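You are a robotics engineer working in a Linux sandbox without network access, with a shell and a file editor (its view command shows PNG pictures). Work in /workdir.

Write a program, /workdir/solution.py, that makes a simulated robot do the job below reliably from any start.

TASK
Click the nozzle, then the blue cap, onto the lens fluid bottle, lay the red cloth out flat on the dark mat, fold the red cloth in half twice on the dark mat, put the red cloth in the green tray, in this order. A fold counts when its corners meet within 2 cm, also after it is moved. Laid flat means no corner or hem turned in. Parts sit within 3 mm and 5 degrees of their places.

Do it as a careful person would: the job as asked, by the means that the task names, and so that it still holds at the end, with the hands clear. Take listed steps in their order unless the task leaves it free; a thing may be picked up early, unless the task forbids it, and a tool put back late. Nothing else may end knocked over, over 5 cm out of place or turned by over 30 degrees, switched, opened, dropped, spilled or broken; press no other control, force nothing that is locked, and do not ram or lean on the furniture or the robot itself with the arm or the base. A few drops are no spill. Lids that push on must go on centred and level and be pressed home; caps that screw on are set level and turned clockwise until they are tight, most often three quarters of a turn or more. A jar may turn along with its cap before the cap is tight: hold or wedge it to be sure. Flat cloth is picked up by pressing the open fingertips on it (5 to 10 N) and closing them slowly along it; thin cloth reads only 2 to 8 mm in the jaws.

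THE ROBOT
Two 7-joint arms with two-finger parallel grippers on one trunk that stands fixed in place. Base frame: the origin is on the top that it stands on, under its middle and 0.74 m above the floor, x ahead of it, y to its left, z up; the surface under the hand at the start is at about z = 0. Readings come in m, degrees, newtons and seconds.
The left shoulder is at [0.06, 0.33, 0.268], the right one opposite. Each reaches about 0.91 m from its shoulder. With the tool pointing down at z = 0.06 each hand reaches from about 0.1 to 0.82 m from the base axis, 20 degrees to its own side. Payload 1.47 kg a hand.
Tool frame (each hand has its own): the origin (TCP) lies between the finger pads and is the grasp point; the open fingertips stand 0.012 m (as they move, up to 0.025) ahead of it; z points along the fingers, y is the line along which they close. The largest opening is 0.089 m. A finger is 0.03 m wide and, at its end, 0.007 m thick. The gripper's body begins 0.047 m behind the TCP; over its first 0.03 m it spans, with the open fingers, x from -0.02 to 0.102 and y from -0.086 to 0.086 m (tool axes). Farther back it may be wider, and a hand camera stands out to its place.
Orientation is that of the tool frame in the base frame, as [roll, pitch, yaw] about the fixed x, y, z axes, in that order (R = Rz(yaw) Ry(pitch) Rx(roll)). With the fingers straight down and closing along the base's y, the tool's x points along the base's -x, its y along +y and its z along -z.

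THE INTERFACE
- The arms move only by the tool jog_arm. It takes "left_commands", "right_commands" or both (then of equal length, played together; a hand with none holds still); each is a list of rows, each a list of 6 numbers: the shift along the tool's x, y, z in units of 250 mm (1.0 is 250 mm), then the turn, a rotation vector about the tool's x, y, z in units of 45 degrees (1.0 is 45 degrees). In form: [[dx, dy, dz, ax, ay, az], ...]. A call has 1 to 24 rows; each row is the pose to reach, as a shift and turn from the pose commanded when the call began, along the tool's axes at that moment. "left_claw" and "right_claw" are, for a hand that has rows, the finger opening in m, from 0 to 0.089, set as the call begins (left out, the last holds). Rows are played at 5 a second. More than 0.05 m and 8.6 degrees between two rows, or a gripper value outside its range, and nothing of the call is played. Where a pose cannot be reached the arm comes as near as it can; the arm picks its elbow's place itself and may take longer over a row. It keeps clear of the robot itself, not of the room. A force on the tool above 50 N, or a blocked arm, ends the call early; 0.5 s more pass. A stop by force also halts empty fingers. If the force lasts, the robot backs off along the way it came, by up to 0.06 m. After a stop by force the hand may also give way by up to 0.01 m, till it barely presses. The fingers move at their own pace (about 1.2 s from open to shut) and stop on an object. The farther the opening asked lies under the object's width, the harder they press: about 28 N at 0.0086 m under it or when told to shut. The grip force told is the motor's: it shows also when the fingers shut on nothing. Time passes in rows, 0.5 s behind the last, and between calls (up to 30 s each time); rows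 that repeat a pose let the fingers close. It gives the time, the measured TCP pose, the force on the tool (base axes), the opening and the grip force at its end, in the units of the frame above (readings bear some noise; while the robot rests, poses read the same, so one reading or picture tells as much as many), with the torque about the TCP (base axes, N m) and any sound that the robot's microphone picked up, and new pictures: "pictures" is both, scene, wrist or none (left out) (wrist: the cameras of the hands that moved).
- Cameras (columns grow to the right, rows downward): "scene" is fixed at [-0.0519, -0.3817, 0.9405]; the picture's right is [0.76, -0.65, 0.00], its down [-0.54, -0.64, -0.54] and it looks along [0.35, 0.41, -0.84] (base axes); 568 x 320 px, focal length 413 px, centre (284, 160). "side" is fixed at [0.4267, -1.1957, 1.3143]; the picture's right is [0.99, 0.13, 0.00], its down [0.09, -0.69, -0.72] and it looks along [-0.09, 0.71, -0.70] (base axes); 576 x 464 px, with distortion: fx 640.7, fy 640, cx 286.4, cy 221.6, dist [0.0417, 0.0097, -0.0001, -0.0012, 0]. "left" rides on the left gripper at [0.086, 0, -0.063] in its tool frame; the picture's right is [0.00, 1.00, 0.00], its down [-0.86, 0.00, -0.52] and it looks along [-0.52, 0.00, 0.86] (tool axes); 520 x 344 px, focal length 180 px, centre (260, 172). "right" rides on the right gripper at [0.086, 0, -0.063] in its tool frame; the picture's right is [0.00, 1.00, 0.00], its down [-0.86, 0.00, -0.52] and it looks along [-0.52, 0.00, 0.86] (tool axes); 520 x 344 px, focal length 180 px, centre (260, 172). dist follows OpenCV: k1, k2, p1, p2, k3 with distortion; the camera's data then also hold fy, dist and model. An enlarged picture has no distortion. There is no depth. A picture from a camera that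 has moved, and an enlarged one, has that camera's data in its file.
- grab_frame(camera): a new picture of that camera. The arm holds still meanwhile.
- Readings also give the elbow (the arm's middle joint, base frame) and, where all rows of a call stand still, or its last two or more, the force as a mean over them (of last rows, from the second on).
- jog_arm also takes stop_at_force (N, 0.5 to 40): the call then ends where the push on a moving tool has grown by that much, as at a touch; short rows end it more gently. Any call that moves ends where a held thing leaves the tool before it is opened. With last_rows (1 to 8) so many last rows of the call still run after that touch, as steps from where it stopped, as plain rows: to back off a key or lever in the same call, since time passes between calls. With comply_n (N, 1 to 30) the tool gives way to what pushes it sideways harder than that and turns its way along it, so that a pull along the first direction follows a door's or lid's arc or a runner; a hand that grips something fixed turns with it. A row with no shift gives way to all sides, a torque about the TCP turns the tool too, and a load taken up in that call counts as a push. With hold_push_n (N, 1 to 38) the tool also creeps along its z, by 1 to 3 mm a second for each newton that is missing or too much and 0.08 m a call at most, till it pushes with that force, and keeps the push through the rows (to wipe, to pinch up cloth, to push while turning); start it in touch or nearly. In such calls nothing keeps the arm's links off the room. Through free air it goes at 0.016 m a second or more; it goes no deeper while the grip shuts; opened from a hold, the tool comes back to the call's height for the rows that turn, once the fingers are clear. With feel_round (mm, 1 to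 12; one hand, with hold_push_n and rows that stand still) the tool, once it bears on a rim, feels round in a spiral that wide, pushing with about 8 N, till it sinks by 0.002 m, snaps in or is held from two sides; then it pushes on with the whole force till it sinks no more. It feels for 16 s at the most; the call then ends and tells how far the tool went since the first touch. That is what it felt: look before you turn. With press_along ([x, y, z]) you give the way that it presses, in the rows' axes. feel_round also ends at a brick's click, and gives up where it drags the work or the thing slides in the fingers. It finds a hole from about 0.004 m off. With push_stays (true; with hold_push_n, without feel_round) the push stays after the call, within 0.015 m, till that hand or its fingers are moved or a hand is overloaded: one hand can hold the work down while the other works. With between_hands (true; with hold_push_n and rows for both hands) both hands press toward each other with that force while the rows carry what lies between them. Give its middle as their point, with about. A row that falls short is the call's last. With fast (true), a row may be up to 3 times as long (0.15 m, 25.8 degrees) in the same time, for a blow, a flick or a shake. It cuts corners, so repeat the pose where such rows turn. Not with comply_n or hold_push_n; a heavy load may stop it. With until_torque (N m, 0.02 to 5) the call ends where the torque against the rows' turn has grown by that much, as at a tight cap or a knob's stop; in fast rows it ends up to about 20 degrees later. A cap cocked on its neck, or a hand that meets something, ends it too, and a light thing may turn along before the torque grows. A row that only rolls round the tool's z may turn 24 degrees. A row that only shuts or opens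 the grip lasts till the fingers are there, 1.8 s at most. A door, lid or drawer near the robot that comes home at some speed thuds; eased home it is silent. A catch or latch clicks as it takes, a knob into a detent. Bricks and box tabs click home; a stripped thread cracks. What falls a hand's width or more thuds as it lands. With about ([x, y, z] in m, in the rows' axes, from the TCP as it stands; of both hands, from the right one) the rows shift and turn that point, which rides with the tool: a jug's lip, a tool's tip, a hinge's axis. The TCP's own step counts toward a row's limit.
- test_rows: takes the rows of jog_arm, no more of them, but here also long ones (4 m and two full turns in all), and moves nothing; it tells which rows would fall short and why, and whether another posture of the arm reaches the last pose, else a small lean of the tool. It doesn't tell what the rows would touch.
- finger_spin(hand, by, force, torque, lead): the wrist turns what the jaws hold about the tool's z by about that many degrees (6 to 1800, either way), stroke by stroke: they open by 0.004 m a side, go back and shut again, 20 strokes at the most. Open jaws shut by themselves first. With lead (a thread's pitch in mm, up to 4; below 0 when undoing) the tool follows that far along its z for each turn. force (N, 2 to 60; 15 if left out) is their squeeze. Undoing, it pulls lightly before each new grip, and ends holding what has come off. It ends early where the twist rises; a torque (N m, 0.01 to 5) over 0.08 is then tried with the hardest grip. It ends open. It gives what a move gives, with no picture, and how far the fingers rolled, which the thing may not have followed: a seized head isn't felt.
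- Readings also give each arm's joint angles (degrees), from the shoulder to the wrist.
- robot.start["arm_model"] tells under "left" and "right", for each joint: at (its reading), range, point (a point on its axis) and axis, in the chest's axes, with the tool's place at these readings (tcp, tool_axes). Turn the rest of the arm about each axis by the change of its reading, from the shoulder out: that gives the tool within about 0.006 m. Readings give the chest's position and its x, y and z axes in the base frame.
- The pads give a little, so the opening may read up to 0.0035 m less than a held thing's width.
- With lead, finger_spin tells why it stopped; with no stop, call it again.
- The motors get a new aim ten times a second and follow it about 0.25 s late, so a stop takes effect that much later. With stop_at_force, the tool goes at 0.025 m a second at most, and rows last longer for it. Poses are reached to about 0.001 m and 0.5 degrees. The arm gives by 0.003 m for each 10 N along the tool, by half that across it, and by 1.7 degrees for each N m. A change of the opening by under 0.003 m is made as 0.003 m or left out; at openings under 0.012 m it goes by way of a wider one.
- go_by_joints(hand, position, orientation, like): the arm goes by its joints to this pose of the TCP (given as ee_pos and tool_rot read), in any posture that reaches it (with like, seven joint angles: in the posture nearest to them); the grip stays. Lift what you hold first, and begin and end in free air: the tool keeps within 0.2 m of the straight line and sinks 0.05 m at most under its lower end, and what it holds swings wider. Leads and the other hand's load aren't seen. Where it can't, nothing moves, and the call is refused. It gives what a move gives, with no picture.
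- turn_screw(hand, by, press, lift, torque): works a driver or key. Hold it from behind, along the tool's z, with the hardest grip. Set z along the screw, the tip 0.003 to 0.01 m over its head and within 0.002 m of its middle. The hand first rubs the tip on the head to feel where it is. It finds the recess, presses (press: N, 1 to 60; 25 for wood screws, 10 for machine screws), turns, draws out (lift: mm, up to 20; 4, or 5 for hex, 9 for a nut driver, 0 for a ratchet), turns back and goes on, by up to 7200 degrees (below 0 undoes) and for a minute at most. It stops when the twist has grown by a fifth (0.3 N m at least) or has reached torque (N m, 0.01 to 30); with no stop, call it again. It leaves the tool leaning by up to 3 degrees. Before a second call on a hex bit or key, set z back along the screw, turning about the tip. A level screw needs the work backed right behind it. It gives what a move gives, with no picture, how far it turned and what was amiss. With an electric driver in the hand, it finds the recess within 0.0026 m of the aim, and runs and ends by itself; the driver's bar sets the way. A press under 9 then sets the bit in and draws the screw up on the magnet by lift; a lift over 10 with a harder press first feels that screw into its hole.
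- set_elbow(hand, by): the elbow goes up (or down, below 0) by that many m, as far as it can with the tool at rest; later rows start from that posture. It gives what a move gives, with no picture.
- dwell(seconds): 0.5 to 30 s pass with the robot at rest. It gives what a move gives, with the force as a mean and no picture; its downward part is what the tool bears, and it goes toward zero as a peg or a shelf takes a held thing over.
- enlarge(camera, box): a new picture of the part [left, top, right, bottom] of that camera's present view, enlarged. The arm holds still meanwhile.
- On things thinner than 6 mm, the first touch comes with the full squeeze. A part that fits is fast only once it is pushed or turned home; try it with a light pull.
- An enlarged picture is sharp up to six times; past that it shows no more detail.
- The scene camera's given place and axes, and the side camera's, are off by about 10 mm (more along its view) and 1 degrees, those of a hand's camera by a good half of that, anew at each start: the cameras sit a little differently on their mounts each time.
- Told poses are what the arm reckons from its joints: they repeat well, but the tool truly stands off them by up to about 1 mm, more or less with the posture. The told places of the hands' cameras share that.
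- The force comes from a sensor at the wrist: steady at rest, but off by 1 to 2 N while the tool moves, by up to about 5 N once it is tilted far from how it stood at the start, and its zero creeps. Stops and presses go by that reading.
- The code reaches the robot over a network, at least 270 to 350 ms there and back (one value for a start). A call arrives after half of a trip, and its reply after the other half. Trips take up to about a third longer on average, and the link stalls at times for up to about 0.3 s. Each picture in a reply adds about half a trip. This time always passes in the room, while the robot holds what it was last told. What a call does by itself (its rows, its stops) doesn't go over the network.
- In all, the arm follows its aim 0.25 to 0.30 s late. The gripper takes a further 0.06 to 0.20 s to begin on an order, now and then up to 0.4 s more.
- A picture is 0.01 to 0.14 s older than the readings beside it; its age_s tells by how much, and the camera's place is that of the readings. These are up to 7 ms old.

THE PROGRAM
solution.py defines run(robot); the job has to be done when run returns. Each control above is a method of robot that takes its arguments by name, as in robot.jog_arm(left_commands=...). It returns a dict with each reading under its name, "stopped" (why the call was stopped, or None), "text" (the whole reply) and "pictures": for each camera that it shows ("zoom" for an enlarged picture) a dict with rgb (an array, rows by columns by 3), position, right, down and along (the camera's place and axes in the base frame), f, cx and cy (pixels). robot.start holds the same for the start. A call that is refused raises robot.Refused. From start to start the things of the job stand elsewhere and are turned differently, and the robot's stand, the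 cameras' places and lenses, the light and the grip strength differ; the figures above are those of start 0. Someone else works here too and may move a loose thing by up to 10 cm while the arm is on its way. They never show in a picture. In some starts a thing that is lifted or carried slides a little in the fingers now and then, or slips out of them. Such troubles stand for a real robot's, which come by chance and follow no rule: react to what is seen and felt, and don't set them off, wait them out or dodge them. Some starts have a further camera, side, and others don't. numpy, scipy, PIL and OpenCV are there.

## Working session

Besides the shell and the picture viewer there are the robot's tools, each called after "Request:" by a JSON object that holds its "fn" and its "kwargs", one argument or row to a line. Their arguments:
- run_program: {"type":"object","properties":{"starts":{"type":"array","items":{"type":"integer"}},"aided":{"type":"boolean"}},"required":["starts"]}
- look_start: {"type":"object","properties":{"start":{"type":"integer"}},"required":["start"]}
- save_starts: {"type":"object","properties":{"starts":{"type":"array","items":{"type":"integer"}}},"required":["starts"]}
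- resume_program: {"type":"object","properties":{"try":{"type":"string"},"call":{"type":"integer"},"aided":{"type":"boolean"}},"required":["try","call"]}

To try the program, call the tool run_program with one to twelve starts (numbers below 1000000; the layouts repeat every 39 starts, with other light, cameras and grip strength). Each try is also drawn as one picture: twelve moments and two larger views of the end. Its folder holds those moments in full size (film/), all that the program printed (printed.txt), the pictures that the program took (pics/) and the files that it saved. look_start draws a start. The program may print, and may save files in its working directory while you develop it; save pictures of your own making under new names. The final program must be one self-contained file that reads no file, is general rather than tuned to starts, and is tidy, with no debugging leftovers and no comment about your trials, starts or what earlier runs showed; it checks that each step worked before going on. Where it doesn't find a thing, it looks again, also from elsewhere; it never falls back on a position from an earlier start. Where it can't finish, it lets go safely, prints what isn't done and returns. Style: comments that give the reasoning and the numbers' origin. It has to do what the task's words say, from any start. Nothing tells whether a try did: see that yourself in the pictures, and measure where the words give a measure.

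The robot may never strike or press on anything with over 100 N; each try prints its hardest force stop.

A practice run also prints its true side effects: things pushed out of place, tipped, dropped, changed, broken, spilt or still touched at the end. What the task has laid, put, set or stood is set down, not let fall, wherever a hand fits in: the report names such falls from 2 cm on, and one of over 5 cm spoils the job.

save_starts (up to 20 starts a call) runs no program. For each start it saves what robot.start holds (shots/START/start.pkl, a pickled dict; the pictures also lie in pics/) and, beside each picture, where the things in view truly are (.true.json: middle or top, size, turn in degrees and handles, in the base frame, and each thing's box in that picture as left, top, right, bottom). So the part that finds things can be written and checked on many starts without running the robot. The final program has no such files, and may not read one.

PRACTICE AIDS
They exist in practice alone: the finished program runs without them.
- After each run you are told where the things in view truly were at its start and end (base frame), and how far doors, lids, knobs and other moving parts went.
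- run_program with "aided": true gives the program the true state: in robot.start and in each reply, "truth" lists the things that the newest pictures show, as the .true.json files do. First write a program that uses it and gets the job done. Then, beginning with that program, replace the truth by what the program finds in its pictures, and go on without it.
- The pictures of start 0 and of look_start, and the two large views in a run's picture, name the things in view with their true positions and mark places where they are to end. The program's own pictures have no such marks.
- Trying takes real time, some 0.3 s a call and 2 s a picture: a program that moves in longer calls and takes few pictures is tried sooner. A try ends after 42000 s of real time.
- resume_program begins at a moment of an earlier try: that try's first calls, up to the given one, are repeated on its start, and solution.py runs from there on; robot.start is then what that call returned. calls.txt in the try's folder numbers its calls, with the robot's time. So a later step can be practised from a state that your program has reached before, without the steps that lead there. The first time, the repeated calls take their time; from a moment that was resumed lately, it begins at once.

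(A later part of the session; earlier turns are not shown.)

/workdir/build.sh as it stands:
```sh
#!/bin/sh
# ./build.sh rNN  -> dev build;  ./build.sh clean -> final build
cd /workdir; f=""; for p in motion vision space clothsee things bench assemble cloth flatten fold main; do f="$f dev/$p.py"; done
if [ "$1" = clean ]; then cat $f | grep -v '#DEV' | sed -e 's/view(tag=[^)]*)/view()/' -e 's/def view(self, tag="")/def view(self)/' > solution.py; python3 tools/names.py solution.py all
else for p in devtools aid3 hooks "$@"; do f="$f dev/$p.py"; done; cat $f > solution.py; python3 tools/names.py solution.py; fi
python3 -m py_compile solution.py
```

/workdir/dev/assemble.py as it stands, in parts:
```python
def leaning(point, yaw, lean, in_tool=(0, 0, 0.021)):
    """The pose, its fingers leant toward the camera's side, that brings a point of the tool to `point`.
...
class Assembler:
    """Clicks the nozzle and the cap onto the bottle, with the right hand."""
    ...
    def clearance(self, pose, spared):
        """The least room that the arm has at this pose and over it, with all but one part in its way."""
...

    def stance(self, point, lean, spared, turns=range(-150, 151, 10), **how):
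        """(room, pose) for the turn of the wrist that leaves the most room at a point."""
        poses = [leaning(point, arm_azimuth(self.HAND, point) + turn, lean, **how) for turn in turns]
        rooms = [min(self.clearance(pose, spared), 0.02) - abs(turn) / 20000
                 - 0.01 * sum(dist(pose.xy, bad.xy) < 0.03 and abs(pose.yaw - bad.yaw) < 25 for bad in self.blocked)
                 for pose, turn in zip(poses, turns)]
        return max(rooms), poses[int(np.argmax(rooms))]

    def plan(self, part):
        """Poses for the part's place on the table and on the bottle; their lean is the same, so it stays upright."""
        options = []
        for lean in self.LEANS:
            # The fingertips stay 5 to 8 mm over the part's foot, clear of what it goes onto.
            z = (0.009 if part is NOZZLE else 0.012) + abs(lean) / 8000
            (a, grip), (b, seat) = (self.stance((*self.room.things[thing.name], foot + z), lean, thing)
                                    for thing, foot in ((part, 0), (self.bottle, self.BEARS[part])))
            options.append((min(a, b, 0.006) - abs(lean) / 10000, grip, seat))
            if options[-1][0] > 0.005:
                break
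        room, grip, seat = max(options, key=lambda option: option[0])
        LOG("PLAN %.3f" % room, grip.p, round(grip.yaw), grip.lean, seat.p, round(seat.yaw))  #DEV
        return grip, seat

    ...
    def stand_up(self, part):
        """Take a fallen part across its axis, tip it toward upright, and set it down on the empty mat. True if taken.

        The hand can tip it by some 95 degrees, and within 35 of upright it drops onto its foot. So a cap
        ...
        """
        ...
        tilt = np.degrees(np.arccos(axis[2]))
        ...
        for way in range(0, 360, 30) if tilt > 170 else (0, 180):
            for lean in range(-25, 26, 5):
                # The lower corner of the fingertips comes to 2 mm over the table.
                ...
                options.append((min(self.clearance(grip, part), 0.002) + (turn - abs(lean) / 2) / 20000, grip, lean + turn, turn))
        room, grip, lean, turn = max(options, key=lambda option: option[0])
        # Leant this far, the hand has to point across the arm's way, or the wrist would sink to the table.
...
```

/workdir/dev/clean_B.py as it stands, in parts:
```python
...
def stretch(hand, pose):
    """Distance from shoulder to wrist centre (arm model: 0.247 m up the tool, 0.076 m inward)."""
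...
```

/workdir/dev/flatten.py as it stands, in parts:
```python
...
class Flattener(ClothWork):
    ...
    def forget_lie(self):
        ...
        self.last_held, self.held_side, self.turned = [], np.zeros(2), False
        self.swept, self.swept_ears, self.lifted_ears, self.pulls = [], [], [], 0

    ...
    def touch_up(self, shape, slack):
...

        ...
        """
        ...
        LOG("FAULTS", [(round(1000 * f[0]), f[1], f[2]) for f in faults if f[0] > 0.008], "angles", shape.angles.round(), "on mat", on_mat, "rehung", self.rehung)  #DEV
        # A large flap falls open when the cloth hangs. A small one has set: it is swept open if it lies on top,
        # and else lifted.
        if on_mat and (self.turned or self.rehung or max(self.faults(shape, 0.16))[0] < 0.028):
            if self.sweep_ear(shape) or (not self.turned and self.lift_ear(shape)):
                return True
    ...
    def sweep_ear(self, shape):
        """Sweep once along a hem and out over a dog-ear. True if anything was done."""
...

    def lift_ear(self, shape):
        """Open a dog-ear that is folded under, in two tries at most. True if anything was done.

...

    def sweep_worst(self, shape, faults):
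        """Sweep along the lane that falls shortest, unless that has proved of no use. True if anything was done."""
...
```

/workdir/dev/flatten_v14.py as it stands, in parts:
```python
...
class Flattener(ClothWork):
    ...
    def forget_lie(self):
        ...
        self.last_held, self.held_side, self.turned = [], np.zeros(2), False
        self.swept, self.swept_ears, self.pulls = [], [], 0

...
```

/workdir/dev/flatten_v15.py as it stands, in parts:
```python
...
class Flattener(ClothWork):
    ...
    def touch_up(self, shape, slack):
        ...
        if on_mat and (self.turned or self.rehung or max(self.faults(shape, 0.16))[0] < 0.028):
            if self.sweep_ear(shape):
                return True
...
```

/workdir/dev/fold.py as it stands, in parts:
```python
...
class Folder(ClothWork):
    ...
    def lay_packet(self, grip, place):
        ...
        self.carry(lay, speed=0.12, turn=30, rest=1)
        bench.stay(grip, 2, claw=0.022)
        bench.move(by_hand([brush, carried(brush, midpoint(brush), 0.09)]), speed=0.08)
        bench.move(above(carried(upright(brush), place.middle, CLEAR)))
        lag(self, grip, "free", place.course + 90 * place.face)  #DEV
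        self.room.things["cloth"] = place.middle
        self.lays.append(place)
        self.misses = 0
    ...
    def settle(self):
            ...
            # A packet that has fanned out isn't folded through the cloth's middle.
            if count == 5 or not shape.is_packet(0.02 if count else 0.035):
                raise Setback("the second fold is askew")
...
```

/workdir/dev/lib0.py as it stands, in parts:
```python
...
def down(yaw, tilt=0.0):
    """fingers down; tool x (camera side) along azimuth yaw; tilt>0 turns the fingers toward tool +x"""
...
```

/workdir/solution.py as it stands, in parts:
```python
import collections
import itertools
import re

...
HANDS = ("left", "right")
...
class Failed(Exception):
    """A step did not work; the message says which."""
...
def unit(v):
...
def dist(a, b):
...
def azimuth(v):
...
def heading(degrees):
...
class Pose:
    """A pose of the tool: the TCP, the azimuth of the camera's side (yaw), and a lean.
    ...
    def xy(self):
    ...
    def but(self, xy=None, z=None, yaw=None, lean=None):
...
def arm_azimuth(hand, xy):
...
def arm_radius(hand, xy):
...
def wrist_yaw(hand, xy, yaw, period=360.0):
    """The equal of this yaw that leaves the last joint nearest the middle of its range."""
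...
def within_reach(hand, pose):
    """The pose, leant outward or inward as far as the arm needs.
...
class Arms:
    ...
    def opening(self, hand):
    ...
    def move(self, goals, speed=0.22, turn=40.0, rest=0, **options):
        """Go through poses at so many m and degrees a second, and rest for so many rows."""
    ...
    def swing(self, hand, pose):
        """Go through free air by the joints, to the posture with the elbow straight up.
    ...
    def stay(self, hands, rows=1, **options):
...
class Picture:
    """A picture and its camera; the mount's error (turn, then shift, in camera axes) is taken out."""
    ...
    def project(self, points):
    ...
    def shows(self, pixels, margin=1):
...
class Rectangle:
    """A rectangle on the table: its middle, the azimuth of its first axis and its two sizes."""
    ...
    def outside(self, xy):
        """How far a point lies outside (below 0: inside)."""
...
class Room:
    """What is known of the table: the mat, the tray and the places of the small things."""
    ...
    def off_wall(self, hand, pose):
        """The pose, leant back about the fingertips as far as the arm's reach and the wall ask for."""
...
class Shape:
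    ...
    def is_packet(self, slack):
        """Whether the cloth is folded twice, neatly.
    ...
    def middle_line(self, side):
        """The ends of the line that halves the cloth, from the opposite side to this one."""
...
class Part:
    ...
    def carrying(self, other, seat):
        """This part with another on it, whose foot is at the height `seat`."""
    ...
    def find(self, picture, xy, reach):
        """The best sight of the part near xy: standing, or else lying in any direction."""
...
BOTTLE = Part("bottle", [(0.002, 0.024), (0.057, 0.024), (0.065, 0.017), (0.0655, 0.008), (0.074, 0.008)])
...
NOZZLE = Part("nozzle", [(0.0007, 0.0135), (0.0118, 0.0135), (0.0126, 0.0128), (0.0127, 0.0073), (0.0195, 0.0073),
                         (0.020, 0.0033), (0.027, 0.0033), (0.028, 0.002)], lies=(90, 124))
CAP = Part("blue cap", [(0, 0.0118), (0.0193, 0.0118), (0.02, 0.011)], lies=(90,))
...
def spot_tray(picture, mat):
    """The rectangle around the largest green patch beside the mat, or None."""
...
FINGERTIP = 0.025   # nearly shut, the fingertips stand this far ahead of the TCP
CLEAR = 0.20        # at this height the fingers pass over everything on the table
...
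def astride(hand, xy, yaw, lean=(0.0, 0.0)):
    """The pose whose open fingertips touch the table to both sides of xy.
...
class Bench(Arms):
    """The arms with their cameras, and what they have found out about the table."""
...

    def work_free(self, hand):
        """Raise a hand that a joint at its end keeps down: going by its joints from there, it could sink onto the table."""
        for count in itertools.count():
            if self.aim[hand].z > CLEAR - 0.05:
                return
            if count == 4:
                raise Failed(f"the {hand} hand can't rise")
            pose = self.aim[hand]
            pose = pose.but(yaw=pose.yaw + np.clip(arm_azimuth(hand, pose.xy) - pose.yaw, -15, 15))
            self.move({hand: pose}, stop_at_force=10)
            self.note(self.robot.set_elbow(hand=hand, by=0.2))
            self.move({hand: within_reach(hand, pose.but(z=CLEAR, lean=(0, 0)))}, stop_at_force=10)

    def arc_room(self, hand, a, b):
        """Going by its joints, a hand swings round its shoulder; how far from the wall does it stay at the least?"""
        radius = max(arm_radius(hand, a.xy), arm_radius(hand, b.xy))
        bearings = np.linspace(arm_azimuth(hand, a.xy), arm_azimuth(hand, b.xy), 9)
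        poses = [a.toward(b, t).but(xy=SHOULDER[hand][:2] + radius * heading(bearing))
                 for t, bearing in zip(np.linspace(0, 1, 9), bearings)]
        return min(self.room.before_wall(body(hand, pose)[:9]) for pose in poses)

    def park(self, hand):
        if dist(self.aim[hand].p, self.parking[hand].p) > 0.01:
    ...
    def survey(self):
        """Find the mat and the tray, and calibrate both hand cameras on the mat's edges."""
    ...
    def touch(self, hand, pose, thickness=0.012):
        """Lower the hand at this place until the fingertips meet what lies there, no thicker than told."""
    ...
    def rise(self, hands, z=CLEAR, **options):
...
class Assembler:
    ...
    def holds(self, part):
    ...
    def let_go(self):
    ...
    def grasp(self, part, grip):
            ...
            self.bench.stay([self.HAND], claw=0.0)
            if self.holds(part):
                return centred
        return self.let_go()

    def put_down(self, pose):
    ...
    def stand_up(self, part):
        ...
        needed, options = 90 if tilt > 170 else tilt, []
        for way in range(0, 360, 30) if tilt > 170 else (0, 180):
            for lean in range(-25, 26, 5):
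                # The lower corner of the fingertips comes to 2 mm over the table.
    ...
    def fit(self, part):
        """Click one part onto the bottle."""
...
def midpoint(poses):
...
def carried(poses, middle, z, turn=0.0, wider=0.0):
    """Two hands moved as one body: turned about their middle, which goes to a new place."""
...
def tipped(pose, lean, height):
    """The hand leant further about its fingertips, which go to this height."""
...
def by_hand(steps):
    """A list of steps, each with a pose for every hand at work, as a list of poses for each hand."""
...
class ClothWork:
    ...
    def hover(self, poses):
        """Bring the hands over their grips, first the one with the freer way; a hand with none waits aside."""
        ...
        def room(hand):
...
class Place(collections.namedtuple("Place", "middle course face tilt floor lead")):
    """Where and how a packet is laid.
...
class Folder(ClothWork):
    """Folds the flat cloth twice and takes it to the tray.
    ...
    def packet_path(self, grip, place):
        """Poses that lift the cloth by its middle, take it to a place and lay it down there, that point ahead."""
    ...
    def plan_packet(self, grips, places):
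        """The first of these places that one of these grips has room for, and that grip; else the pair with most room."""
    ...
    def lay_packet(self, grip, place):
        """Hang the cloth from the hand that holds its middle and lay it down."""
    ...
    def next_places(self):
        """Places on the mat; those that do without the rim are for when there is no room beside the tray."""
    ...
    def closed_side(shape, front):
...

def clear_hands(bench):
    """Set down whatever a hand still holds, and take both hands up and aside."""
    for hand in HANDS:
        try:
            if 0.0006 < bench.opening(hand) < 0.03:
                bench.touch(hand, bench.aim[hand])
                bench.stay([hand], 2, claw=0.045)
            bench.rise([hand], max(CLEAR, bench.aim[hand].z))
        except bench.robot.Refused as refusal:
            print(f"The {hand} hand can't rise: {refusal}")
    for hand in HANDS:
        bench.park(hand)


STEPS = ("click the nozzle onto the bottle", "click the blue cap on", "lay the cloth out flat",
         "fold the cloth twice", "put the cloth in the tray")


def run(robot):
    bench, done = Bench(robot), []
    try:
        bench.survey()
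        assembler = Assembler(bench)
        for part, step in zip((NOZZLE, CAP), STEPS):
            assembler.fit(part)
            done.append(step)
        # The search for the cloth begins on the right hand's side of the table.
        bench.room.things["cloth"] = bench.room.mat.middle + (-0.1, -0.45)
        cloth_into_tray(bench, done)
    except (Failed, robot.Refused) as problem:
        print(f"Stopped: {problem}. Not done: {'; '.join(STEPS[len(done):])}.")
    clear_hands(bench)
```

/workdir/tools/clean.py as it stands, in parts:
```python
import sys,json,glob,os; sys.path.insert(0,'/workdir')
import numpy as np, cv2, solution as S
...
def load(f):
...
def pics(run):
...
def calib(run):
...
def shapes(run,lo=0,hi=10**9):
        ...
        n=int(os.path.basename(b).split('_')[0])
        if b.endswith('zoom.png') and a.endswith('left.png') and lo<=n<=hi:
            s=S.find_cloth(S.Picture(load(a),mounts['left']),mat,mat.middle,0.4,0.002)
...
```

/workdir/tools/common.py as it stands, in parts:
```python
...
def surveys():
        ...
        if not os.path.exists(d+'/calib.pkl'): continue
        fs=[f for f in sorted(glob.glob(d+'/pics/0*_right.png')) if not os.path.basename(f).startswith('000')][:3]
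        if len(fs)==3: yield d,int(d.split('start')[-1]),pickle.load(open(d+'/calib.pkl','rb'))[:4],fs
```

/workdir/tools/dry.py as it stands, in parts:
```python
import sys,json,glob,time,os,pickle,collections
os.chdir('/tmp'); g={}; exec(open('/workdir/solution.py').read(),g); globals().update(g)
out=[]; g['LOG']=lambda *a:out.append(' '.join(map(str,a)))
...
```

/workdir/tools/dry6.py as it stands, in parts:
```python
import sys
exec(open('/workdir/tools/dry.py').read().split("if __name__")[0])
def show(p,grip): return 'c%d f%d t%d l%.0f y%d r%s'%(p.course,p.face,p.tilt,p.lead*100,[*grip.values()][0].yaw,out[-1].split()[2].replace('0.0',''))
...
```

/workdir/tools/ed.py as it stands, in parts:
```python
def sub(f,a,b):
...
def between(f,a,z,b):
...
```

```bash
cd /workdir
cat > /tmp/r.py <<'E'
import sys,types; sys.path.insert(0,'/workdir/tools'); sys.path.insert(0,'/workdir')
import clean as C, solution as S, numpy as np
run='118_start224'
mounts,mat,err=C.calib(run)
r=S.Room(); r.mat=mat
for f in [f for f in C.pics(run) if f.endswith('right.png')][4:7]:
    t=S.spot_tray(S.Picture(C.load(f),mounts['right']),mat)
    if t is not None: print(f,t.middle,t.yaw,t.size)
    if t is not None and np.abs(t.size-S.TRAY_SIZE).max()<0.012 and r.tray is None: r.tray=S.Rectangle(t.middle,t.yaw,(S.TRAY_SIZE,)*2)
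r.things['bottle']=np.array([.082,-.153])
b=types.SimpleNamespace(room=r,parking={'left':S.Pose((0.26,max(0.48,mat.middle[1]+0.36)),0.28,10),'right':S.Pose((0.33,-0.38),0.3,0)})
f=S.Folder(b)
n,shape,p,_=list(C.shapes(run,415))[-1]; print(n,shape.box,shape.corners)
closed=S.heading(30)
hem,edge=shape.middle_line(f.closed_side(shape,closed)); across=S.unit(edge-hem)
grip,place=f.plan_packet([{"left":S.astride("left",edge-across*0.01,S.azimuth(across))}],f.next_places())
g=grip['left']; print(g.p,g.yaw,g.lean,place, mat.middle, r.tray.middle, r.tray.yaw)
for part in f.packet_path(grip,place):
    for s in part: q=s['left']; print(q.p.round(3),round(q.yaw),q.lean.round(),round(q.yaw-S.arm_azimuth('left',q.xy)))
src=open('/workdir/solution.py').read()
src+=f'''

def run(robot):
    bench = Bench(robot); r = bench.room
    r.mat = Rectangle(np.array({mat.middle.tolist()}), 0, (.45, .5)); r.tray = Rectangle(np.array({r.tray.middle.tolist()}), {r.tray.yaw}, (.222, .222)); r.things["bottle"] = np.array([.082, -.153])
    old = bench.note
    def note(reply):
        print(reply.get("time"), reply.get("left_ee_pos"), reply.get("left_joint angles"), reply.get("left_contact_force"), reply["stopped"], reply["text"][:260].replace("\\n", " ")); return old(reply)
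    bench.note = note
    f = Folder(bench)
    grip = {{"left": Pose({g.xy.tolist()}, {g.z}, {g.yaw}, {g.lean.tolist()})}}
    place = Place(np.array({place.middle.tolist()}), {place.course}, {place.face}, {place.tilt}, {place.floor}, {place.lead})
    f.hover(grip); bench.move({{"left": grip["left"].but(z=0.045)}}, claw=0.0)
    f.lay_packet(grip, place)
    print("AFTER", bench.aim["left"].p)
    if bench.aim["left"].z < 0.15:
        try:
            bench.swing("left", bench.aim["left"].but(z=CLEAR, lean=(0, 0)))
        except robot.Refused as e: print("REFUSED", e)
'''
open('/tmp/test224.py','w').write(src)
E
python3 /tmp/r.py && cp /tmp/test224.py solution.py
```

```text
/workdir/runs/118_start224/pics/022_right.png [ 0.53842938 -0.22042091] -20.92449951171875 [0.22774382 0.22422739]
/workdir/runs/118_start224/pics/024_right.png [ 0.53363007 -0.22022072] -21.250503540039062 [0.23341539 0.22243845]
421 [0.15114372 0.30090802] [[ 0.37195105  0.30718335]
 [ 0.25165781  0.22490392]
 [ 0.43072437 -0.01652095]
 [ 0.54901318  0.07255906]]
[0.45212595 0.18364023 0.025     ] 36.15466956531142 [0. 0.] Place(middle=array([0.41587009, 0.04240834]), course=115, face=-1, tilt=32, floor=0.0, lead=0) [0.4046081  0.07930209] [ 0.53842938 -0.22042091] -20.92449951171875
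[0.446 0.179 0.05 ] 36 [15. 11.] 58
[0.44  0.175 0.065] 36 [29. 21.] 58
[0.439 0.174 0.241] 36 [32. 24.] 58
[0.461 0.018 0.241] 31 [34. 20.] 68
[ 0.482 -0.138  0.241] 25 [36. 17.] 73
[ 0.477 -0.128  0.204] 25 [36. 17.] 73
[ 0.448 -0.064  0.179] 25 [36. 17.] 70
[0.397 0.059 0.078] 50 [25.  5.] 89
[0.366 0.127 0.035] 70 [ 30. -11.] 104
[0.346 0.134 0.037] 70 [ 30. -11.] 104
```

Request:
{"fn": "run_program", "kwargs": {
  "starts": [224],
  "aided": true
}}

```text
start 224: the program ran to its end; ended at 35 s after 10 calls; force stops 0; side effects: none; picture: runs/119_start224/film.png
truly, at the start (base frame, m): lens fluid bottle middle [0.087, -0.147, 0.037], turned -125.0 degrees; white dropper nozzle middle [0.325, -0.24, 0.014], turned -11.0 degrees; blue dropper cap middle [0.072, -0.045, 0.01], turned 172.0 degrees; red cloth middle [0.272, -0.414, 0.017], its own corners [[0.195, -0.323, 0.001], [0.213, -0.411, 0.001], [0.256, -0.542, 0.001], [0.413, -0.415, 0.001]], 33% lying open; dark mat top [0.405, 0.08, 0.0], turned 90.0 degrees; cloth tray top [0.539, -0.22, 0.004], turned -111.0 degrees; pegged wooden platter middle [0.305, -0.72, 0.019], turned -90.0 degrees; green tray middle [0.539, -0.22, 0.011], turned -111.0 degrees; nylon glide ring middle [0.12, -0.645, 0.006], turned 90.0 degrees
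truly, at the end (base frame, m): lens fluid bottle middle [0.087, -0.147, 0.037], turned -125.0 degrees; white dropper nozzle middle [0.325, -0.24, 0.014], turned -11.0 degrees; blue dropper cap middle [0.072, -0.045, 0.01], turned 172.0 degrees; red cloth middle [0.272, -0.414, 0.017], its own corners [[0.195, -0.323, 0.001], [0.213, -0.411, 0.001], [0.256, -0.542, 0.001], [0.413, -0.415, 0.001]], 33% lying open; dark mat top [0.405, 0.08, 0.0], turned 90.0 degrees; cloth tray top [0.539, -0.22, 0.004], turned -111.0 degrees; folded green t-shirt middle [0.305, 0.451, 0.03], turned -89.0 degrees; folded orange t-shirt middle [0.311, 0.456, 0.01], turned -91.0 degrees; green tray middle [0.539, -0.22, 0.011], turned -111.0 degrees; small yellow t-shirt middle [0.589, 0.47, 0.035], its own corners (two of the hem, then the upper outer ends) [[0.491, 0.448, 0.002], [0.581, 0.434, 0.001], [0.66, 0.399, 0.001], [0.554, 0.568, 0.001]], the middle of its top edge [0.686, 0.509, 0.008], 23% lying open; nylon glide ring middle [0.12, -0.645, 0.006], turned 90.0 degrees; pegged wooden platter middle [0.305, -0.72, 0.019], turned -90.0 degrees
8.2, 121.0, -46.0, 62.1, 106.8] [0.0, 0.0, 0.2] None time: 16.1 left_ee_pos: [0.4581, 0.0367, 0.2422] left_tool_rot: [-179.8, -39.7, 31.2] left_contact_force: [0.0, 0.0, 0.2] left_wrist_torque: [-0.01, 0.04, -0.01] left_grip_width: 0.0 left_grasp_force: 20.8 left_joint angles: [43.5, 0.7, 8.2, 121.0, -46.0, 62.1
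19.4 [0.4821, -0.1381, 0.2419] [51.9, 28.5, 12.0, 84.4, -48.3, 72.9, 104.3] [0.1, 0.2, 0.2] None time: 19.4 left_ee_pos: [0.4821, -0.1381, 0.2419] left_tool_rot: [-179.9, -39.9, 24.7] left_contact_force: [0.1, 0.2, 0.2] left_mean force: [0.26, -0.24, 0.12] left_wrist_torque: [-0.01, 0.05, -0.01] left_grip_width: 0.0 left_grasp_force: 20.1 left_joint angle
25.6 [0.366, 0.1272, 0.036] [106.0, 20.9, -69.3, 170.5, -15.6, -29.4, 129.0] [0.3, -0.1, 0.2] None time: 25.6 left_ee_pos: [0.366, 0.1272, 0.036] left_tool_rot: [148.3, 0.1, 70.0] left_contact_force: [0.3, -0.1, 0.2] left_wrist_torque: [0.03, 0.05, 0.0] left_grip_width: 0.0 left_grasp_force: 20.2 left_joint angles: [106.0, 20.9, -69.3, 170.5, -15.6, -29.4, 
27.3 [0.3662, 0.127, 0.0361] [106.0, 20.9, -69.3, 170.4, -15.6, -29.3, 129.0] [0.3, -0.1, 0.1] None time: 27.3 left_ee_pos: [0.3662, 0.127, 0.0361] left_tool_rot: [148.3, 0.1, 70.0] left_contact_force: [0.3, -0.1, 0.1] left_mean force: [0.28, -0.12, 0.17] left_wrist_torque: [0.02, 0.05, 0.01] left_grip_width: 0.0221 left_grasp_force: 0.0 left_joint angles: [
29.5 [0.3452, 0.135, 0.0907] [176.6, 20.7, -141.1, 176.1, -20.9, -11.3, 128.8] [0.2, 0.0, 0.3] None time: 29.5 left_ee_pos: [0.3452, 0.135, 0.0907] left_tool_rot: [148.3, 0.1, 70.0] left_contact_force: [0.2, 0.0, 0.3] left_wrist_torque: [0.02, 0.04, 0.01] left_grip_width: 0.0221 left_grasp_force: 0.0 left_joint angles: [176.6, 20.7, -141.1, 176.1, -20.9, -11
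30.8 [0.347, 0.133, 0.0934] [176.4, 20.7, -145.2, 174.1, -34.7, -9.2, 138.3] [0.1, -0.2, 0.3] None time: 30.8 left_ee_pos: [0.347, 0.133, 0.0934] left_tool_rot: [149.0, 0.0, 69.9] left_contact_force: [0.1, -0.2, 0.3] left_wrist_torque: [0.04, 0.04, 0.02] left_grip_width: 0.0221 left_grasp_force: 0.1 left_joint angles: [176.4, 20.7, -145.2, 174.1, -34.7, -9.
AFTER [0.347  0.133  0.0934]
35.1 [0.3468, 0.1333, 0.1999] [20.5, -22.6, 12.8, 143.4, 6.1, 58.8, 99.2] [0.2, -0.1, 0.1] None time: 35.1 left_ee_pos: [0.3468, 0.1333, 0.1999] left_tool_rot: [180.0, 0.3, 70.0] left_contact_force: [0.2, -0.1, 0.1] left_wrist_torque: [0.03, 0.04, -0.01] left_grip_width: 0.0221 left_grasp_force: 0.0 left_joint angles: [20.5, -22.6, 12.8, 143.4, 6.1, 58.8
```

```bash
cd /workdir; cp dev/clean_B.py solution.py; python3 - <<'E'
import sys,re,glob,pickle; sys.path.insert(0,'/workdir')
import solution as S, numpy as np
for p in (S.Pose((.366,.127),.035,70,(30,-11)),S.Pose((.346,.134),.037,70,(30,-11)),S.Pose((.346,.134),.09,70,(30,-11)),S.Pose((.346,.134),.09,70,(15,-5.5)),S.Pose((.346,.134),.09,70,(11,-4))): print(round(S.stretch('left',p),3))
st=pickle.load(open(sorted(glob.glob('shots/*/start.pkl'))[0],'rb')); m=st['arm_model']['left']; print([j['range'] for j in (m['joints'] if 'joints' in m else m)] if not isinstance(m,str) else m)
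for d in sorted(glob.glob('runs/117_*'))+sorted(glob.glob('runs/109_*')):
    L=open(d+'/log.txt').read().split('\n')
    for i,l in enumerate(L):
        if l.startswith('PACKET') and 'face=-1' in l:
            J=[(eval(re.search(r'J(\[[^\]]*\])',x)[1]),re.search(r'l n\d+ (\[[^\]]*\])',x)[1]) for x in L[i:i+45] if 'jog_arm' in x and '| l ' in x]
            if J:
                j=max(J,key=lambda j:j[0][3]); 
                if j[0][3]>160: print(d[5:],l[7:120].replace('array','').replace('middle=',''),j)
E
grep -n -A14 "def off_wall" dev/space.py
```

```text
0.186
0.167
0.156
0.212
0.229
53:    def off_wall(self, hand, pose):
54-        """The pose, leant back about the fingertips as far as the arm's reach and the wall ask for."""
55-        for lean in range(0, 36, 3):
56-            leant = within_reach(hand, pose.but(lean=pose.lean + (lean, 0)))
57-            leant = leant.but(xy=pose.xy - FINGERTIP * (leant.R - pose.R)[:2, 2])
58-            if self.before_wall(body(hand, leant)) > 0.003:
59-                break
60-        return leant
61-
62-    def arm_room(self, hand, pose):
63-        """How far, in m, an arm at this pose is from the ends of its joints, the wall and the robot's posts."""
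64-        own = body(hand, pose)
65-        return min(0.645 - stretch(hand, pose), stretch(hand, pose) - 0.138,
66-                   (168 - abs(pose.yaw - arm_azimuth(hand, pose.xy))) / 1000, self.before_wall(own),
67-                   gap(own[:9], np.vstack([post((0, 0), 0.3, 0.035), post(SHOULDER[hand], 0.27, 0.065)])))Traceback (most recent call last):
  File "<stdin>", line 4, in <module>
TypeError: string indices must be integers, not 'str'
```

```bash
cd /workdir; python3 - <<'E'
import sys,re,glob,pickle; sys.path.insert(0,'/workdir')
import solution as S, numpy as np
st=pickle.load(open(sorted(glob.glob('shots/*/start.pkl'))[0],'rb')); m=st['arm_model']['left']; print({k:v['range'] for k,v in m.items() if isinstance(v,dict) and 'range' in v} or str(m)[:900])
for d in sorted(glob.glob('runs/117_*'))+sorted(glob.glob('runs/109_*')):
    L=open(d+'/log.txt').read().split('\n'); seen=set()
    for i,l in enumerate(L):
        if l.startswith('PACKET') and 'face=-1' in l:
            J=[(eval(re.search(r'J(\[[^\]]*\])',x)[1]),re.search(r'l n\d+ (\[[^\]]*\])',x)[1]) for x in L[i:i+45] if 'jog_arm' in x and '| l ' in x]
            if J:
                j=max(J,key=lambda j:j[0][3]); key=re.search(r'course=\d+, face=-1, tilt=\d+',l)[0]
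                if j[0][3]>150 and key not in seen: seen.add(key); print(d[5:],key,j, round(S.arm_radius('left',eval(j[1])),3))
E
```

```text
{'at': [26.07, 5.01, 10.69, 108.56, -0.96, 66.5, -142.95], 'range': [[-175.0, 175.0], [-116.0, 118.0], [-175.0, 175.0], [-3.0, 181.0], [-175.0, 175.0], [-95.0, 178.0], [-175.0, 175.0]], 'point': [[0.06, 0.33, 0.0], [0.06, 0.33, 0.0], [0.083, 0.3188, 0.2919], [0.1249, 0.2874, 0.2874], [0.4008, 0.0803, 0.222], [0.4008, 0.0803, 0.222], [0.4614, 0.0344, 0.125]], 'axis': [[0.0, 0.0, -1.0], [0.4395, 0.8983, 0.0], [-0.0784, 0.0384, -0.9962], [0.5978, 0.8015, -0.0162], [-0.7313, 0.5535, 0.3984], [0.6032, 0.7976, -0.0008], [0.0002, 0.0008, 1.0]], 'slides': [False, False, False, False, False, False, False], 'tcp': [0.4613, 0.0342, -0.0248], 'tool_axes': [[-1.0, 0.001, 0.0002], [0.001, 1.0, -0.0008], [-0.0002, -0.0008, -1.0]]}
117_start113 course=110, face=-1, tilt=32 ([103, 10, -110, 162, -72, -26, 138], '[0.4246, 0.2313, 0.0901]') 0.378
117_start30 course=120, face=-1, tilt=32 ([57, -34, -30, 181, -46, 26, -38], '[0.2418, 0.1808, 0.0499]') 0.235
117_start50 course=130, face=-1, tilt=32 ([42, -26, -19, 171, -58, 22, -19], '[0.3364, 0.1931, 0.0894]') 0.308
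117_start71 course=125, face=-1, tilt=32 ([52, -28, -11, 172, -45, 30, -20], '[0.2896, 0.1534, 0.0892]') 0.29
117_start80 course=105, face=-1, tilt=32 ([71, 4, -45, 158, -20, -14, 108], '[0.4428, 0.1009, 0.0895]') 0.446
117_start81 course=125, face=-1, tilt=32 ([160, 24, -98, 166, 52, -3, 93], '[0.3563, 0.1101, 0.0907]') 0.369
117_start84 course=130, face=-1, tilt=32 ([169, 39, -94, 166, 54, 10, 109], '[0.3153, 0.0908, 0.0902]') 0.35
117_start84 course=135, face=-1, tilt=32 ([63, -13, -6, 161, -66, 30, 25], '[0.291, 0.0654, 0.0896]') 0.351
117_start90 course=95, face=-1, tilt=32 ([-3, 1, 23, 153, 12, 17, -125], '[0.4229, 0.1945, 0.0504]') 0.387
117_start93 course=120, face=-1, tilt=32 ([50, -21, -17, 175, -29, 17, -49], '[0.2731, 0.1586, 0.0503]') 0.273
117_start97 course=115, face=-1, tilt=32 ([146, 15, -123, 169, -34, -16, 131], '[0.3929, 0.1464, 0.0895]') 0.38
109_start113 course=110, face=-1, tilt=10 ([12, -6, 4, 154, 5, 23, 76], '[0.4342, 0.2255, 0.0894]') 0.389
109_start30 course=120, face=-1, tilt=10 ([59, -34, -33, 181, -48, 26, -41], '[0.2393, 0.1784, 0.05]') 0.235
109_start50 course=130, face=-1, tilt=10 ([25, -19, 3, 165, -8, 25, 120], '[0.3481, 0.1858, 0.09]') 0.322
109_start53 course=130, face=-1, tilt=10 ([32, -28, 6, 171, -6, 28, 128], '[0.2956, 0.1658, 0.0898]') 0.287
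109_start53 course=135, face=-1, tilt=10 ([54, -28, -12, 170, -24, 32, -27], '[0.271, 0.1419, 0.0894]') 0.283
109_start58 course=115, face=-1, tilt=10 ([28, -6, 0, 153, -4, 23, 102], '[0.4037, 0.1421, 0.0903]') 0.392
109_start64 course=110, face=-1, tilt=10 ([27, -16, -7, 162, -3, 24, 88], '[0.3775, 0.2062, 0.0901]') 0.341
109_start67 course=130, face=-1, tilt=10 ([29, -17, 18, 175, -7, 14, 138], '[0.2628, 0.1467, 0.0387]') 0.273
109_start71 course=125, face=-1, tilt=10 ([42, -26, -5, 170, -15, 28, 130], '[0.2962, 0.1557, 0.0904]') 0.294
```

```bash
cd /workdir; cp dev/flatten.py dev/flatten_v118.py; cp dev/fold.py dev/fold_v118.py; cp dev/assemble.py dev/assemble_v118.py; python3 - <<'E'
exec(open('/workdir/tools/ed.py').read())
between('flatten','    def lift_ear(self, shape):','    def sweep_worst(self','')
sub('flatten','''        # A large flap falls open when the cloth hangs. A small one has set: it is swept open if it lies on top,
        # and else lifted.
''','''        # A large flap falls open when the cloth hangs. A small one has set, and can be swept open if it lies on top.
''')
sub('flatten',"if self.sweep_ear(shape) or (not self.turned and self.lift_ear(shape)):","if self.sweep_ear(shape):")
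sub('flatten',"self.swept, self.swept_ears, self.lifted_ears, self.pulls = [], [], [], 0","self.swept, self.swept_ears, self.pulls = [], [], 0")
sub('fold','''        bench.stay(grip, 2, claw=0.022)
        bench.move(by_hand([brush, carried(brush, midpoint(brush), 0.09)]), speed=0.08)
''','''        bench.stay(grip, 2, claw=0.022)
        # Over the mat the hand gives up most of its tilt as it rises, or the arm would fold up to the ends of its joints.
        risen = {hand: self.room.off_wall(hand, tipped(pose, pose.lean * (0 if place.floor else -0.6), 0.069))
                 for hand, pose in brush.items()}
        bench.move(by_hand([brush, risen]), speed=0.08)
''')
sub('fold',"if count == 5 or not shape.is_packet(0.02 if count else 0.035):","if count == 5 or not shape.is_packet(0.02 if len(self.lays) > 1 else 0.035):")
between('bench','    def work_free(self, hand):','    def arc_room(self','''    def work_free(self, hand):
        """Raise a hand that a joint at its end keeps down.

        Going by its joints frees it, but the hand may sink by 0.05 m on the way; lower than that, it is eased out.
        """
        for count in itertools.count():
            pose = self.aim[hand]
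            if pose.z > CLEAR - 0.05:
                return
            if count == 5:
                raise Failed(f"the {hand} hand can't rise")
            pose = pose.but(yaw=pose.yaw + np.clip(arm_azimuth(hand, pose.xy) - pose.yaw, -15, 15))
            high = within_reach(hand, pose.but(z=CLEAR, lean=(0, 0)))
            if count % 2 and pose.z > FINGERTIP + 0.045:
                with contextlib.suppress(self.robot.Refused):
                    self.swing(hand, high)
            else:
                self.move({hand: pose}, stop_at_force=10)
                self.note(self.robot.set_elbow(hand=hand, by=0.2))
                self.move({hand: high}, stop_at_force=10)

''')
sub('motion','import collections\n','import collections\nimport contextlib\n')
between('main','def clear_hands(bench):','STEPS = (','''def clear_hands(bench):
    """Set down whatever a hand still holds, and take both hands up and aside."""
    def rise_empty(hand):
        if 0.0006 < bench.opening(hand) < 0.03:
            bench.touch(hand, bench.aim[hand])
            bench.stay([hand], 2, claw=0.045)
        bench.rise([hand], max(CLEAR, bench.aim[hand].z))

    for step, hand in itertools.product((rise_empty, bench.park), HANDS):
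        try:
            step(hand)
        except (Failed, bench.robot.Refused) as problem:
            print(f"The {hand} hand is not clear: {problem}")


''')
between('assemble','    def stance(self, point','    def plan(self, part)','''    def failures(self, pose):
        """How often a hand that stood much like this has got nowhere."""
        return sum(dist(pose.xy, bad.xy) < 0.03 and abs(pose.yaw - bad.yaw) < 25 for bad in self.blocked)

    def stance(self, point, lean, spared, turns=range(-150, 151, 10), **how):
        """(room, pose) for the turn of the wrist that leaves the most room at a point."""
        poses = [leaning(point, arm_azimuth(self.HAND, point) + turn, lean, **how) for turn in turns]
        rooms = [min(self.clearance(pose, spared), 0.02) - abs(turn) / 20000 - 0.01 * self.failures(pose)
                 for pose, turn in zip(poses, turns)]
        return max(rooms), poses[int(np.argmax(rooms))]

''')
between('assemble','            for lean in range(-25, 26, 5):','        room, grip, lean, turn = max(','''            # To keep off a wall at its end, the fingers may cover only half of the part.
            for lean, along in [(lean, -0.004) for lean in range(-25, 26, 5)] + list(itertools.product((-10, 0, 10), (-0.015, 0.015))):
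                # The lower corner of the fingertips comes to 2 mm over the table.
                z = 0.002 + 0.0035 + (0.015 + along * np.sign(lean)) * np.sin(np.radians(abs(lean)))
                grip = leaning((*xy, max(z, 0.009)), wrist_yaw(self.HAND, xy, azimuth(axis) + way), lean, (along, 0, 0.0215))
                turn = min(needed, self.FLATTEST - lean)
                turn = turn if needed - turn < 35 and abs(along) < 0.01 and (way == 0 or tilt > 170) else 0
                worth = (turn - abs(lean) / 2) / 20000 - abs(along) / 20 - 0.003 * self.failures(grip)
                options.append((min(self.clearance(grip, part), 0.002) + worth, grip, lean + turn, turn))
''')
E
cat tools/ed.py; ./build.sh clean; grep -n "def sweep_worst\|def arc_room\|^STEPS\|def plan(self, part\|room, grip, lean, turn = max" solution.py
cat > /tmp/s.py <<'E'
import sys,types; sys.path.insert(0,'/workdir/tools'); sys.path.insert(0,'/workdir')
import clean as C, solution as S, numpy as np
run='118_start200'
mounts,mat,err=C.calib(run); r=S.Room(); r.mat=mat
for f in [f for f in C.pics(run) if f.endswith('right.png')][4:7]:
    t=S.spot_tray(S.Picture(C.load(f),mounts['right']),mat)
    if t is not None and np.abs(t.size-S.TRAY_SIZE).max()<0.012 and r.tray is None: r.tray=S.Rectangle(t.middle,t.yaw,(S.TRAY_SIZE,)*2)
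print(r.tray.middle,r.tray.yaw)
for f in [f for f in C.pics(run) if f.endswith('zoom.png')][-6:]:
    p=S.Picture(C.load(f),mounts['right'])
    if not p.shows(p.project((0.399,-0.12,0.01)),5): continue
    s=S.CAP.find(p,np.array([.399,-.12]),0.012); w=s.foot+S.CAP.rim/2*s.axis; print(f[-14:],p.position.round(3),round(s.share,2),w.round(4),s.axis.round(2), r.tray.outside(w[:2]))
    if s.share>.8: best=(w[:2],s.axis)
b=types.SimpleNamespace(room=r); a=S.Assembler(b); a.loose=[S.CAP]; r.things['bottle']=np.array([.15,-.15])
for sign in (1,-1):
    a.blocked=[]; r.things[S.CAP.name],a.axes[S.CAP.name]=best[0],best[1]*sign
    def grasp(part,g):
        print(sign,g.p.round(3),round(g.yaw),g.lean.round(),round(a.clearance(g,part),4)); a.blocked+=[g.but(yaw=g.yaw+t) for t in (-45,0,45)]
    a.grasp=grasp
    for _ in range(6): a.stand_up(S.CAP)
E
python3 /tmp/s.py; grep -n "^CAP\|^NOZZLE" -A1 solution.py
```

```text
def sub(f,a,b):
    f='/workdir/dev/'+f+'.py'; s=open(f).read(); assert s.count(a)==1,(f,a,s.count(a)); open(f,'w').write(s.replace(a,b))
def between(f,a,z,b):
    f='/workdir/dev/'+f+'.py'; s=open(f).read(); i=s.index(a); j=s.index(z,i) if z else len(s); open(f,'w').write(s[:i]+b+s[j:])
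948:    def arc_room(self, hand, a, b):
1130:    def plan(self, part):
1218:        room, grip, lean, turn = max(options, key=lambda option: option[0])
1989:    def sweep_worst(self, shape, faults):
2477:STEPS = ("click the nozzle onto the bottle", "click the blue cap on", "lay the cloth out flat",
[ 0.52324658 -0.09198489] 6.009006023406982
s/738_zoom.png [ 0.492 -0.042  0.146] 0.77 [ 0.4007 -0.1224  0.0118] [-0.72 -0.69  0.  ] 0.014004308032681864
s/747_zoom.png [ 0.448 -0.105  0.36 ] 1.0 [ 0.4009 -0.1224  0.0118] [-0.72 -0.69  0.  ] 0.013813155155728216
s/752_zoom.png [ 0.492 -0.042  0.147] 0.77 [ 0.4009 -0.1218  0.0118] [-0.72 -0.69  0.  ] 0.013774783338580662
s/760_zoom.png [ 0.493 -0.043  0.148] 0.77 [ 0.4008 -0.1222  0.0118] [-0.72 -0.69  0.  ] 0.013913809905475222
s/768_zoom.png [ 0.492 -0.042  0.147] 0.77 [ 0.401  -0.1221  0.0118] [-0.77 -0.64  0.  ] 0.013742215061523705
1 [ 0.41  -0.114  0.031] 44 [-18. -17.] -0.0055
1 [ 0.392 -0.131  0.031] -136 [18. 17.] -0.0107
1 [ 0.414 -0.11   0.029] -136 [-7. -7.] -0.0081
1 [ 0.41  -0.114  0.031] 44 [-18. -17.] -0.0055
1 [ 0.392 -0.131  0.031] -136 [18. 17.] -0.0107
1 [ 0.388 -0.135  0.029] 44 [7. 7.] -0.0108
-1 [ 0.41  -0.114  0.031] 44 [-18. -17.] -0.0055
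-1 [ 0.41  -0.114  0.031] 44 [-18. -17.] -0.0055
-1 [ 0.41  -0.114  0.031] 44 [-18. -17.] -0.0055
-1 [ 0.414 -0.11   0.029] -136 [-7. -7.] -0.0081
-1 [ 0.41  -0.114  0.031] 44 [-18. -17.] -0.0055
-1 [ 0.392 -0.131  0.031] -136 [18. 17.] -0.0107
815:NOZZLE = Part("nozzle", [(0.0007, 0.0135), (0.0118, 0.0135), (0.0126, 0.0128), (0.0127, 0.0073), (0.0195, 0.0073),
816-                         (0.020, 0.0033), (0.027, 0.0033), (0.028, 0.002)], lies=(90, 124))
817:CAP = Part("blue cap", [(0, 0.0118), (0.0193, 0.0118), (0.02, 0.011)], lies=(90,))
818-TRAY_SIZE, TRAY_HEIGHT = 0.222, 0.022
```

```bash
cd /workdir; python3 - <<'E'
exec(open('/workdir/tools/ed.py').read())
sub('assemble',"        for way in range(0, 360, 30) if tilt > 170 else (0, 180):\n","        for way in range(0, 360, 30):\n")
sub('assemble',"            # To keep off a wall at its end, the fingers may cover only half of the part.\n","            # To keep off the tray's wall, the fingers may stand askew, or cover only half of the part.\n")
sub('assemble',"worth = (turn - abs(lean) / 2) / 20000 - abs(along) / 20 - 0.003 * self.failures(grip)","worth = (turn - abs(lean) / 2) / 20000 - abs(along) / 20 - 0.003 * self.failures(grip) \\\n                    - 0.002 * (tilt <= 170 and way % 180 > 0)")
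sub('assemble','''            if self.holds(part):
                return centred
        return self.let_go()''','''            if self.holds(part):
                return centred
            self.blocked.append(centred)
        return self.let_go()''')
E
./build.sh clean; python3 /tmp/s.py | tail -12; cp solution.py dev/clean_C.py
sed -n 140,165p runs/118_start200/calls.txt | tr '\n' ';'
cat >> solution.py <<'E'


def run(robot):
    bench = Bench(robot)
    old = bench.note
    def note(reply):
        if "left_ee_pos" in reply:
            log.write(f'{reply["time"]} {reply["right_ee_pos"]} {reply["right_grip_width"]} {reply["right_contact_force"]} | {reply["left_ee_pos"]} {reply["left_joint angles"]} {reply["stopped"]}\n'); log.flush()
            if reply["time"] > 400: raise Failed("time")
        return old(reply)
    log = open("log.txt", "w"); bench.note = note
    try:
        bench.survey()
        a = Assembler(bench); a.bottle = BOTTLE.carrying(NOZZLE, a.SEAT[NOZZLE]); a.loose = [CAP]
        a.put_on = lambda *args: (_ for _ in ()).throw(Failed("cap stands"))
        a.fit(CAP)
    except Failed as e:
        print(e, bench.reading["time"])
    bench.note = lambda reply: (print(reply.get("left_ee_pos"), reply.get("left_joint angles")), old(reply))[1]
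    f = Folder(bench)
    grip = {"left": Pose([0.45212595, 0.18364023], 0.025, 36.15)}
    f.hover(grip); bench.move({"left": grip["left"].but(z=0.06)}, claw=0.0)
    f.lay_packet(grip, Place(np.array([0.41587009, 0.04240834]), 115, -1, 32, 0.0, 0))
E
```

```text
1 [ 0.383 -0.127  0.029] 14 [10.  2.] -0.0002
1 [ 0.383 -0.127  0.029] 194 [10.  2.] -0.0002
1 [ 0.406 -0.105  0.029] 74 [ -3. -10.] -0.001
1 [ 0.406 -0.105  0.029] -106 [ -3. -10.] -0.001
1 [ 0.405 -0.137  0.03 ] -76 [ 0. -0.] -0.0013
1 [ 0.405 -0.137  0.03 ] 104 [-0.  0.] -0.0013
-1 [ 0.41  -0.114  0.031] 44 [-18. -17.] -0.0055
-1 [ 0.383 -0.127  0.029] 14 [10.  2.] -0.0002
-1 [ 0.383 -0.127  0.029] 194 [10.  2.] -0.0002
-1 [ 0.406 -0.105  0.029] -106 [ -3. -10.] -0.001
-1 [ 0.405 -0.137  0.03 ] -76 [ 0. -0.] -0.0013
-1 [ 0.41  -0.114  0.031] 44 [-18. -17.] -0.0055
140 200.5 s enlarge;141 204.0 s jog_arm;142 207.5 s jog_arm;143 209.3 s jog_arm;144 210.4 s jog_arm;145 211.9 s jog_arm;146 213.4 s go_by_joints;147 213.7 s grab_frame;148 214.4 s enlarge;149 216.0 s go_by_joints;150 216.3 s grab_frame;151 216.9 s enlarge;152 217.8 s enlarge;153 220.7 s go_by_joints;154 222.6 s jog_arm;155 224.4 s jog_arm;156 224.7 s grab_frame;157 225.2 s enlarge;158 226.7 s jog_arm;159 228.0 s jog_arm;160 229.6 s jog_arm;161 230.6 s go_by_joints;162 232.5 s jog_arm;163 234.3 s jog_arm;164 234.6 s grab_frame;165 235.1 s enlarge;
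```

Request:
{"fn": "resume_program", "kwargs": {
  "try": "118_start200",
  "call": 145
}}

```text
start 200: the program ran to its end; ended at 431 s after 111 calls; force stops 0; side effects: none; picture: runs/120_start200/film.png
truly, at the start (base frame, m): lens fluid bottle middle [0.129, 0.038, 0.037], turned -63.0 degrees; white dropper nozzle middle [0.327, -0.136, 0.014], turned 64.0 degrees; blue dropper cap middle [0.128, -0.04, 0.01], turned -149.0 degrees; red cloth middle [0.27, -0.279, 0.014], its own corners [[0.184, -0.219, 0.001], [0.226, -0.3, 0.001], [0.275, -0.408, 0.001], [0.384, -0.327, 0.001]], 28% lying open; dark mat top [0.405, 0.18, 0.0], turned 90.0 degrees; cloth tray top [0.523, -0.09, 0.004], turned -84.0 degrees; green tray middle [0.523, -0.09, 0.011], turned -84.0 degrees
truly, at the end (base frame, m): lens fluid bottle middle [0.129, 0.035, 0.037], turned -62.0 degrees; white dropper nozzle middle [0.129, 0.035, 0.08], turned 117.0 degrees; blue dropper cap middle [0.466, 0.1, 0.012], turned 67.0 degrees; red cloth middle [0.27, -0.279, 0.014], its own corners [[0.184, -0.219, 0.001], [0.226, -0.3, 0.001], [0.275, -0.408, 0.001], [0.384, -0.327, 0.001]], 28% lying open; dark mat top [0.405, 0.18, 0.0], turned 90.0 degrees; cloth tray top [0.524, -0.09, 0.004], turned -84.0 degrees; green tray middle [0.524, -0.09, 0.011], turned -84.0 degrees; pegged wooden platter middle [0.305, -0.62, 0.019], turned -90.0 degrees; nylon glide ring middle [0.12, -0.545, 0.006], turned 90.0 degrees; brass collar middle [0.12, -0.635, 0.004], turned 90.0 degrees
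time 397.7
[0.26, 0.5398, 0.2798] [-44.8, -37.6, -1.2, 141.2, -0.8, 76.4, -35.7]
[0.26, 0.5397, 0.2798] [-44.8, -37.6, -1.2, 141.2, -0.8, 76.4, -35.7]
[0.4526, 0.1831, 0.2004] [16.1, -7.6, 4.3, 129.9, 0.5, 57.9, 56.2]
[0.452, 0.1832, 0.0596] [15.8, 7.5, 4.6, 139.8, -0.8, 32.2, 57.2]
[0.4578, 0.0381, 0.2415] [40.6, 0.6, 11.2, 121.3, -46.4, 62.2, 107.6]
[0.4825, -0.1372, 0.2416] [52.0, 28.4, 11.8, 84.5, -48.3, 73.0, 104.9]
[0.3665, 0.1275, 0.0349] [106.0, 23.9, -69.8, 170.3, -18.6, -31.6, 132.8]
[0.3666, 0.1271, 0.035] [106.1, 23.9, -69.8, 170.3, -18.7, -31.5, 132.8]
[0.3527, 0.1321, 0.0928] [153.4, 34.4, -109.0, 158.3, 55.4, 33.1, 67.2]
[0.416, 0.0433, 0.2009] [125.5, 29.0, -95.9, 121.1, 32.1, 65.6, 84.5]
```

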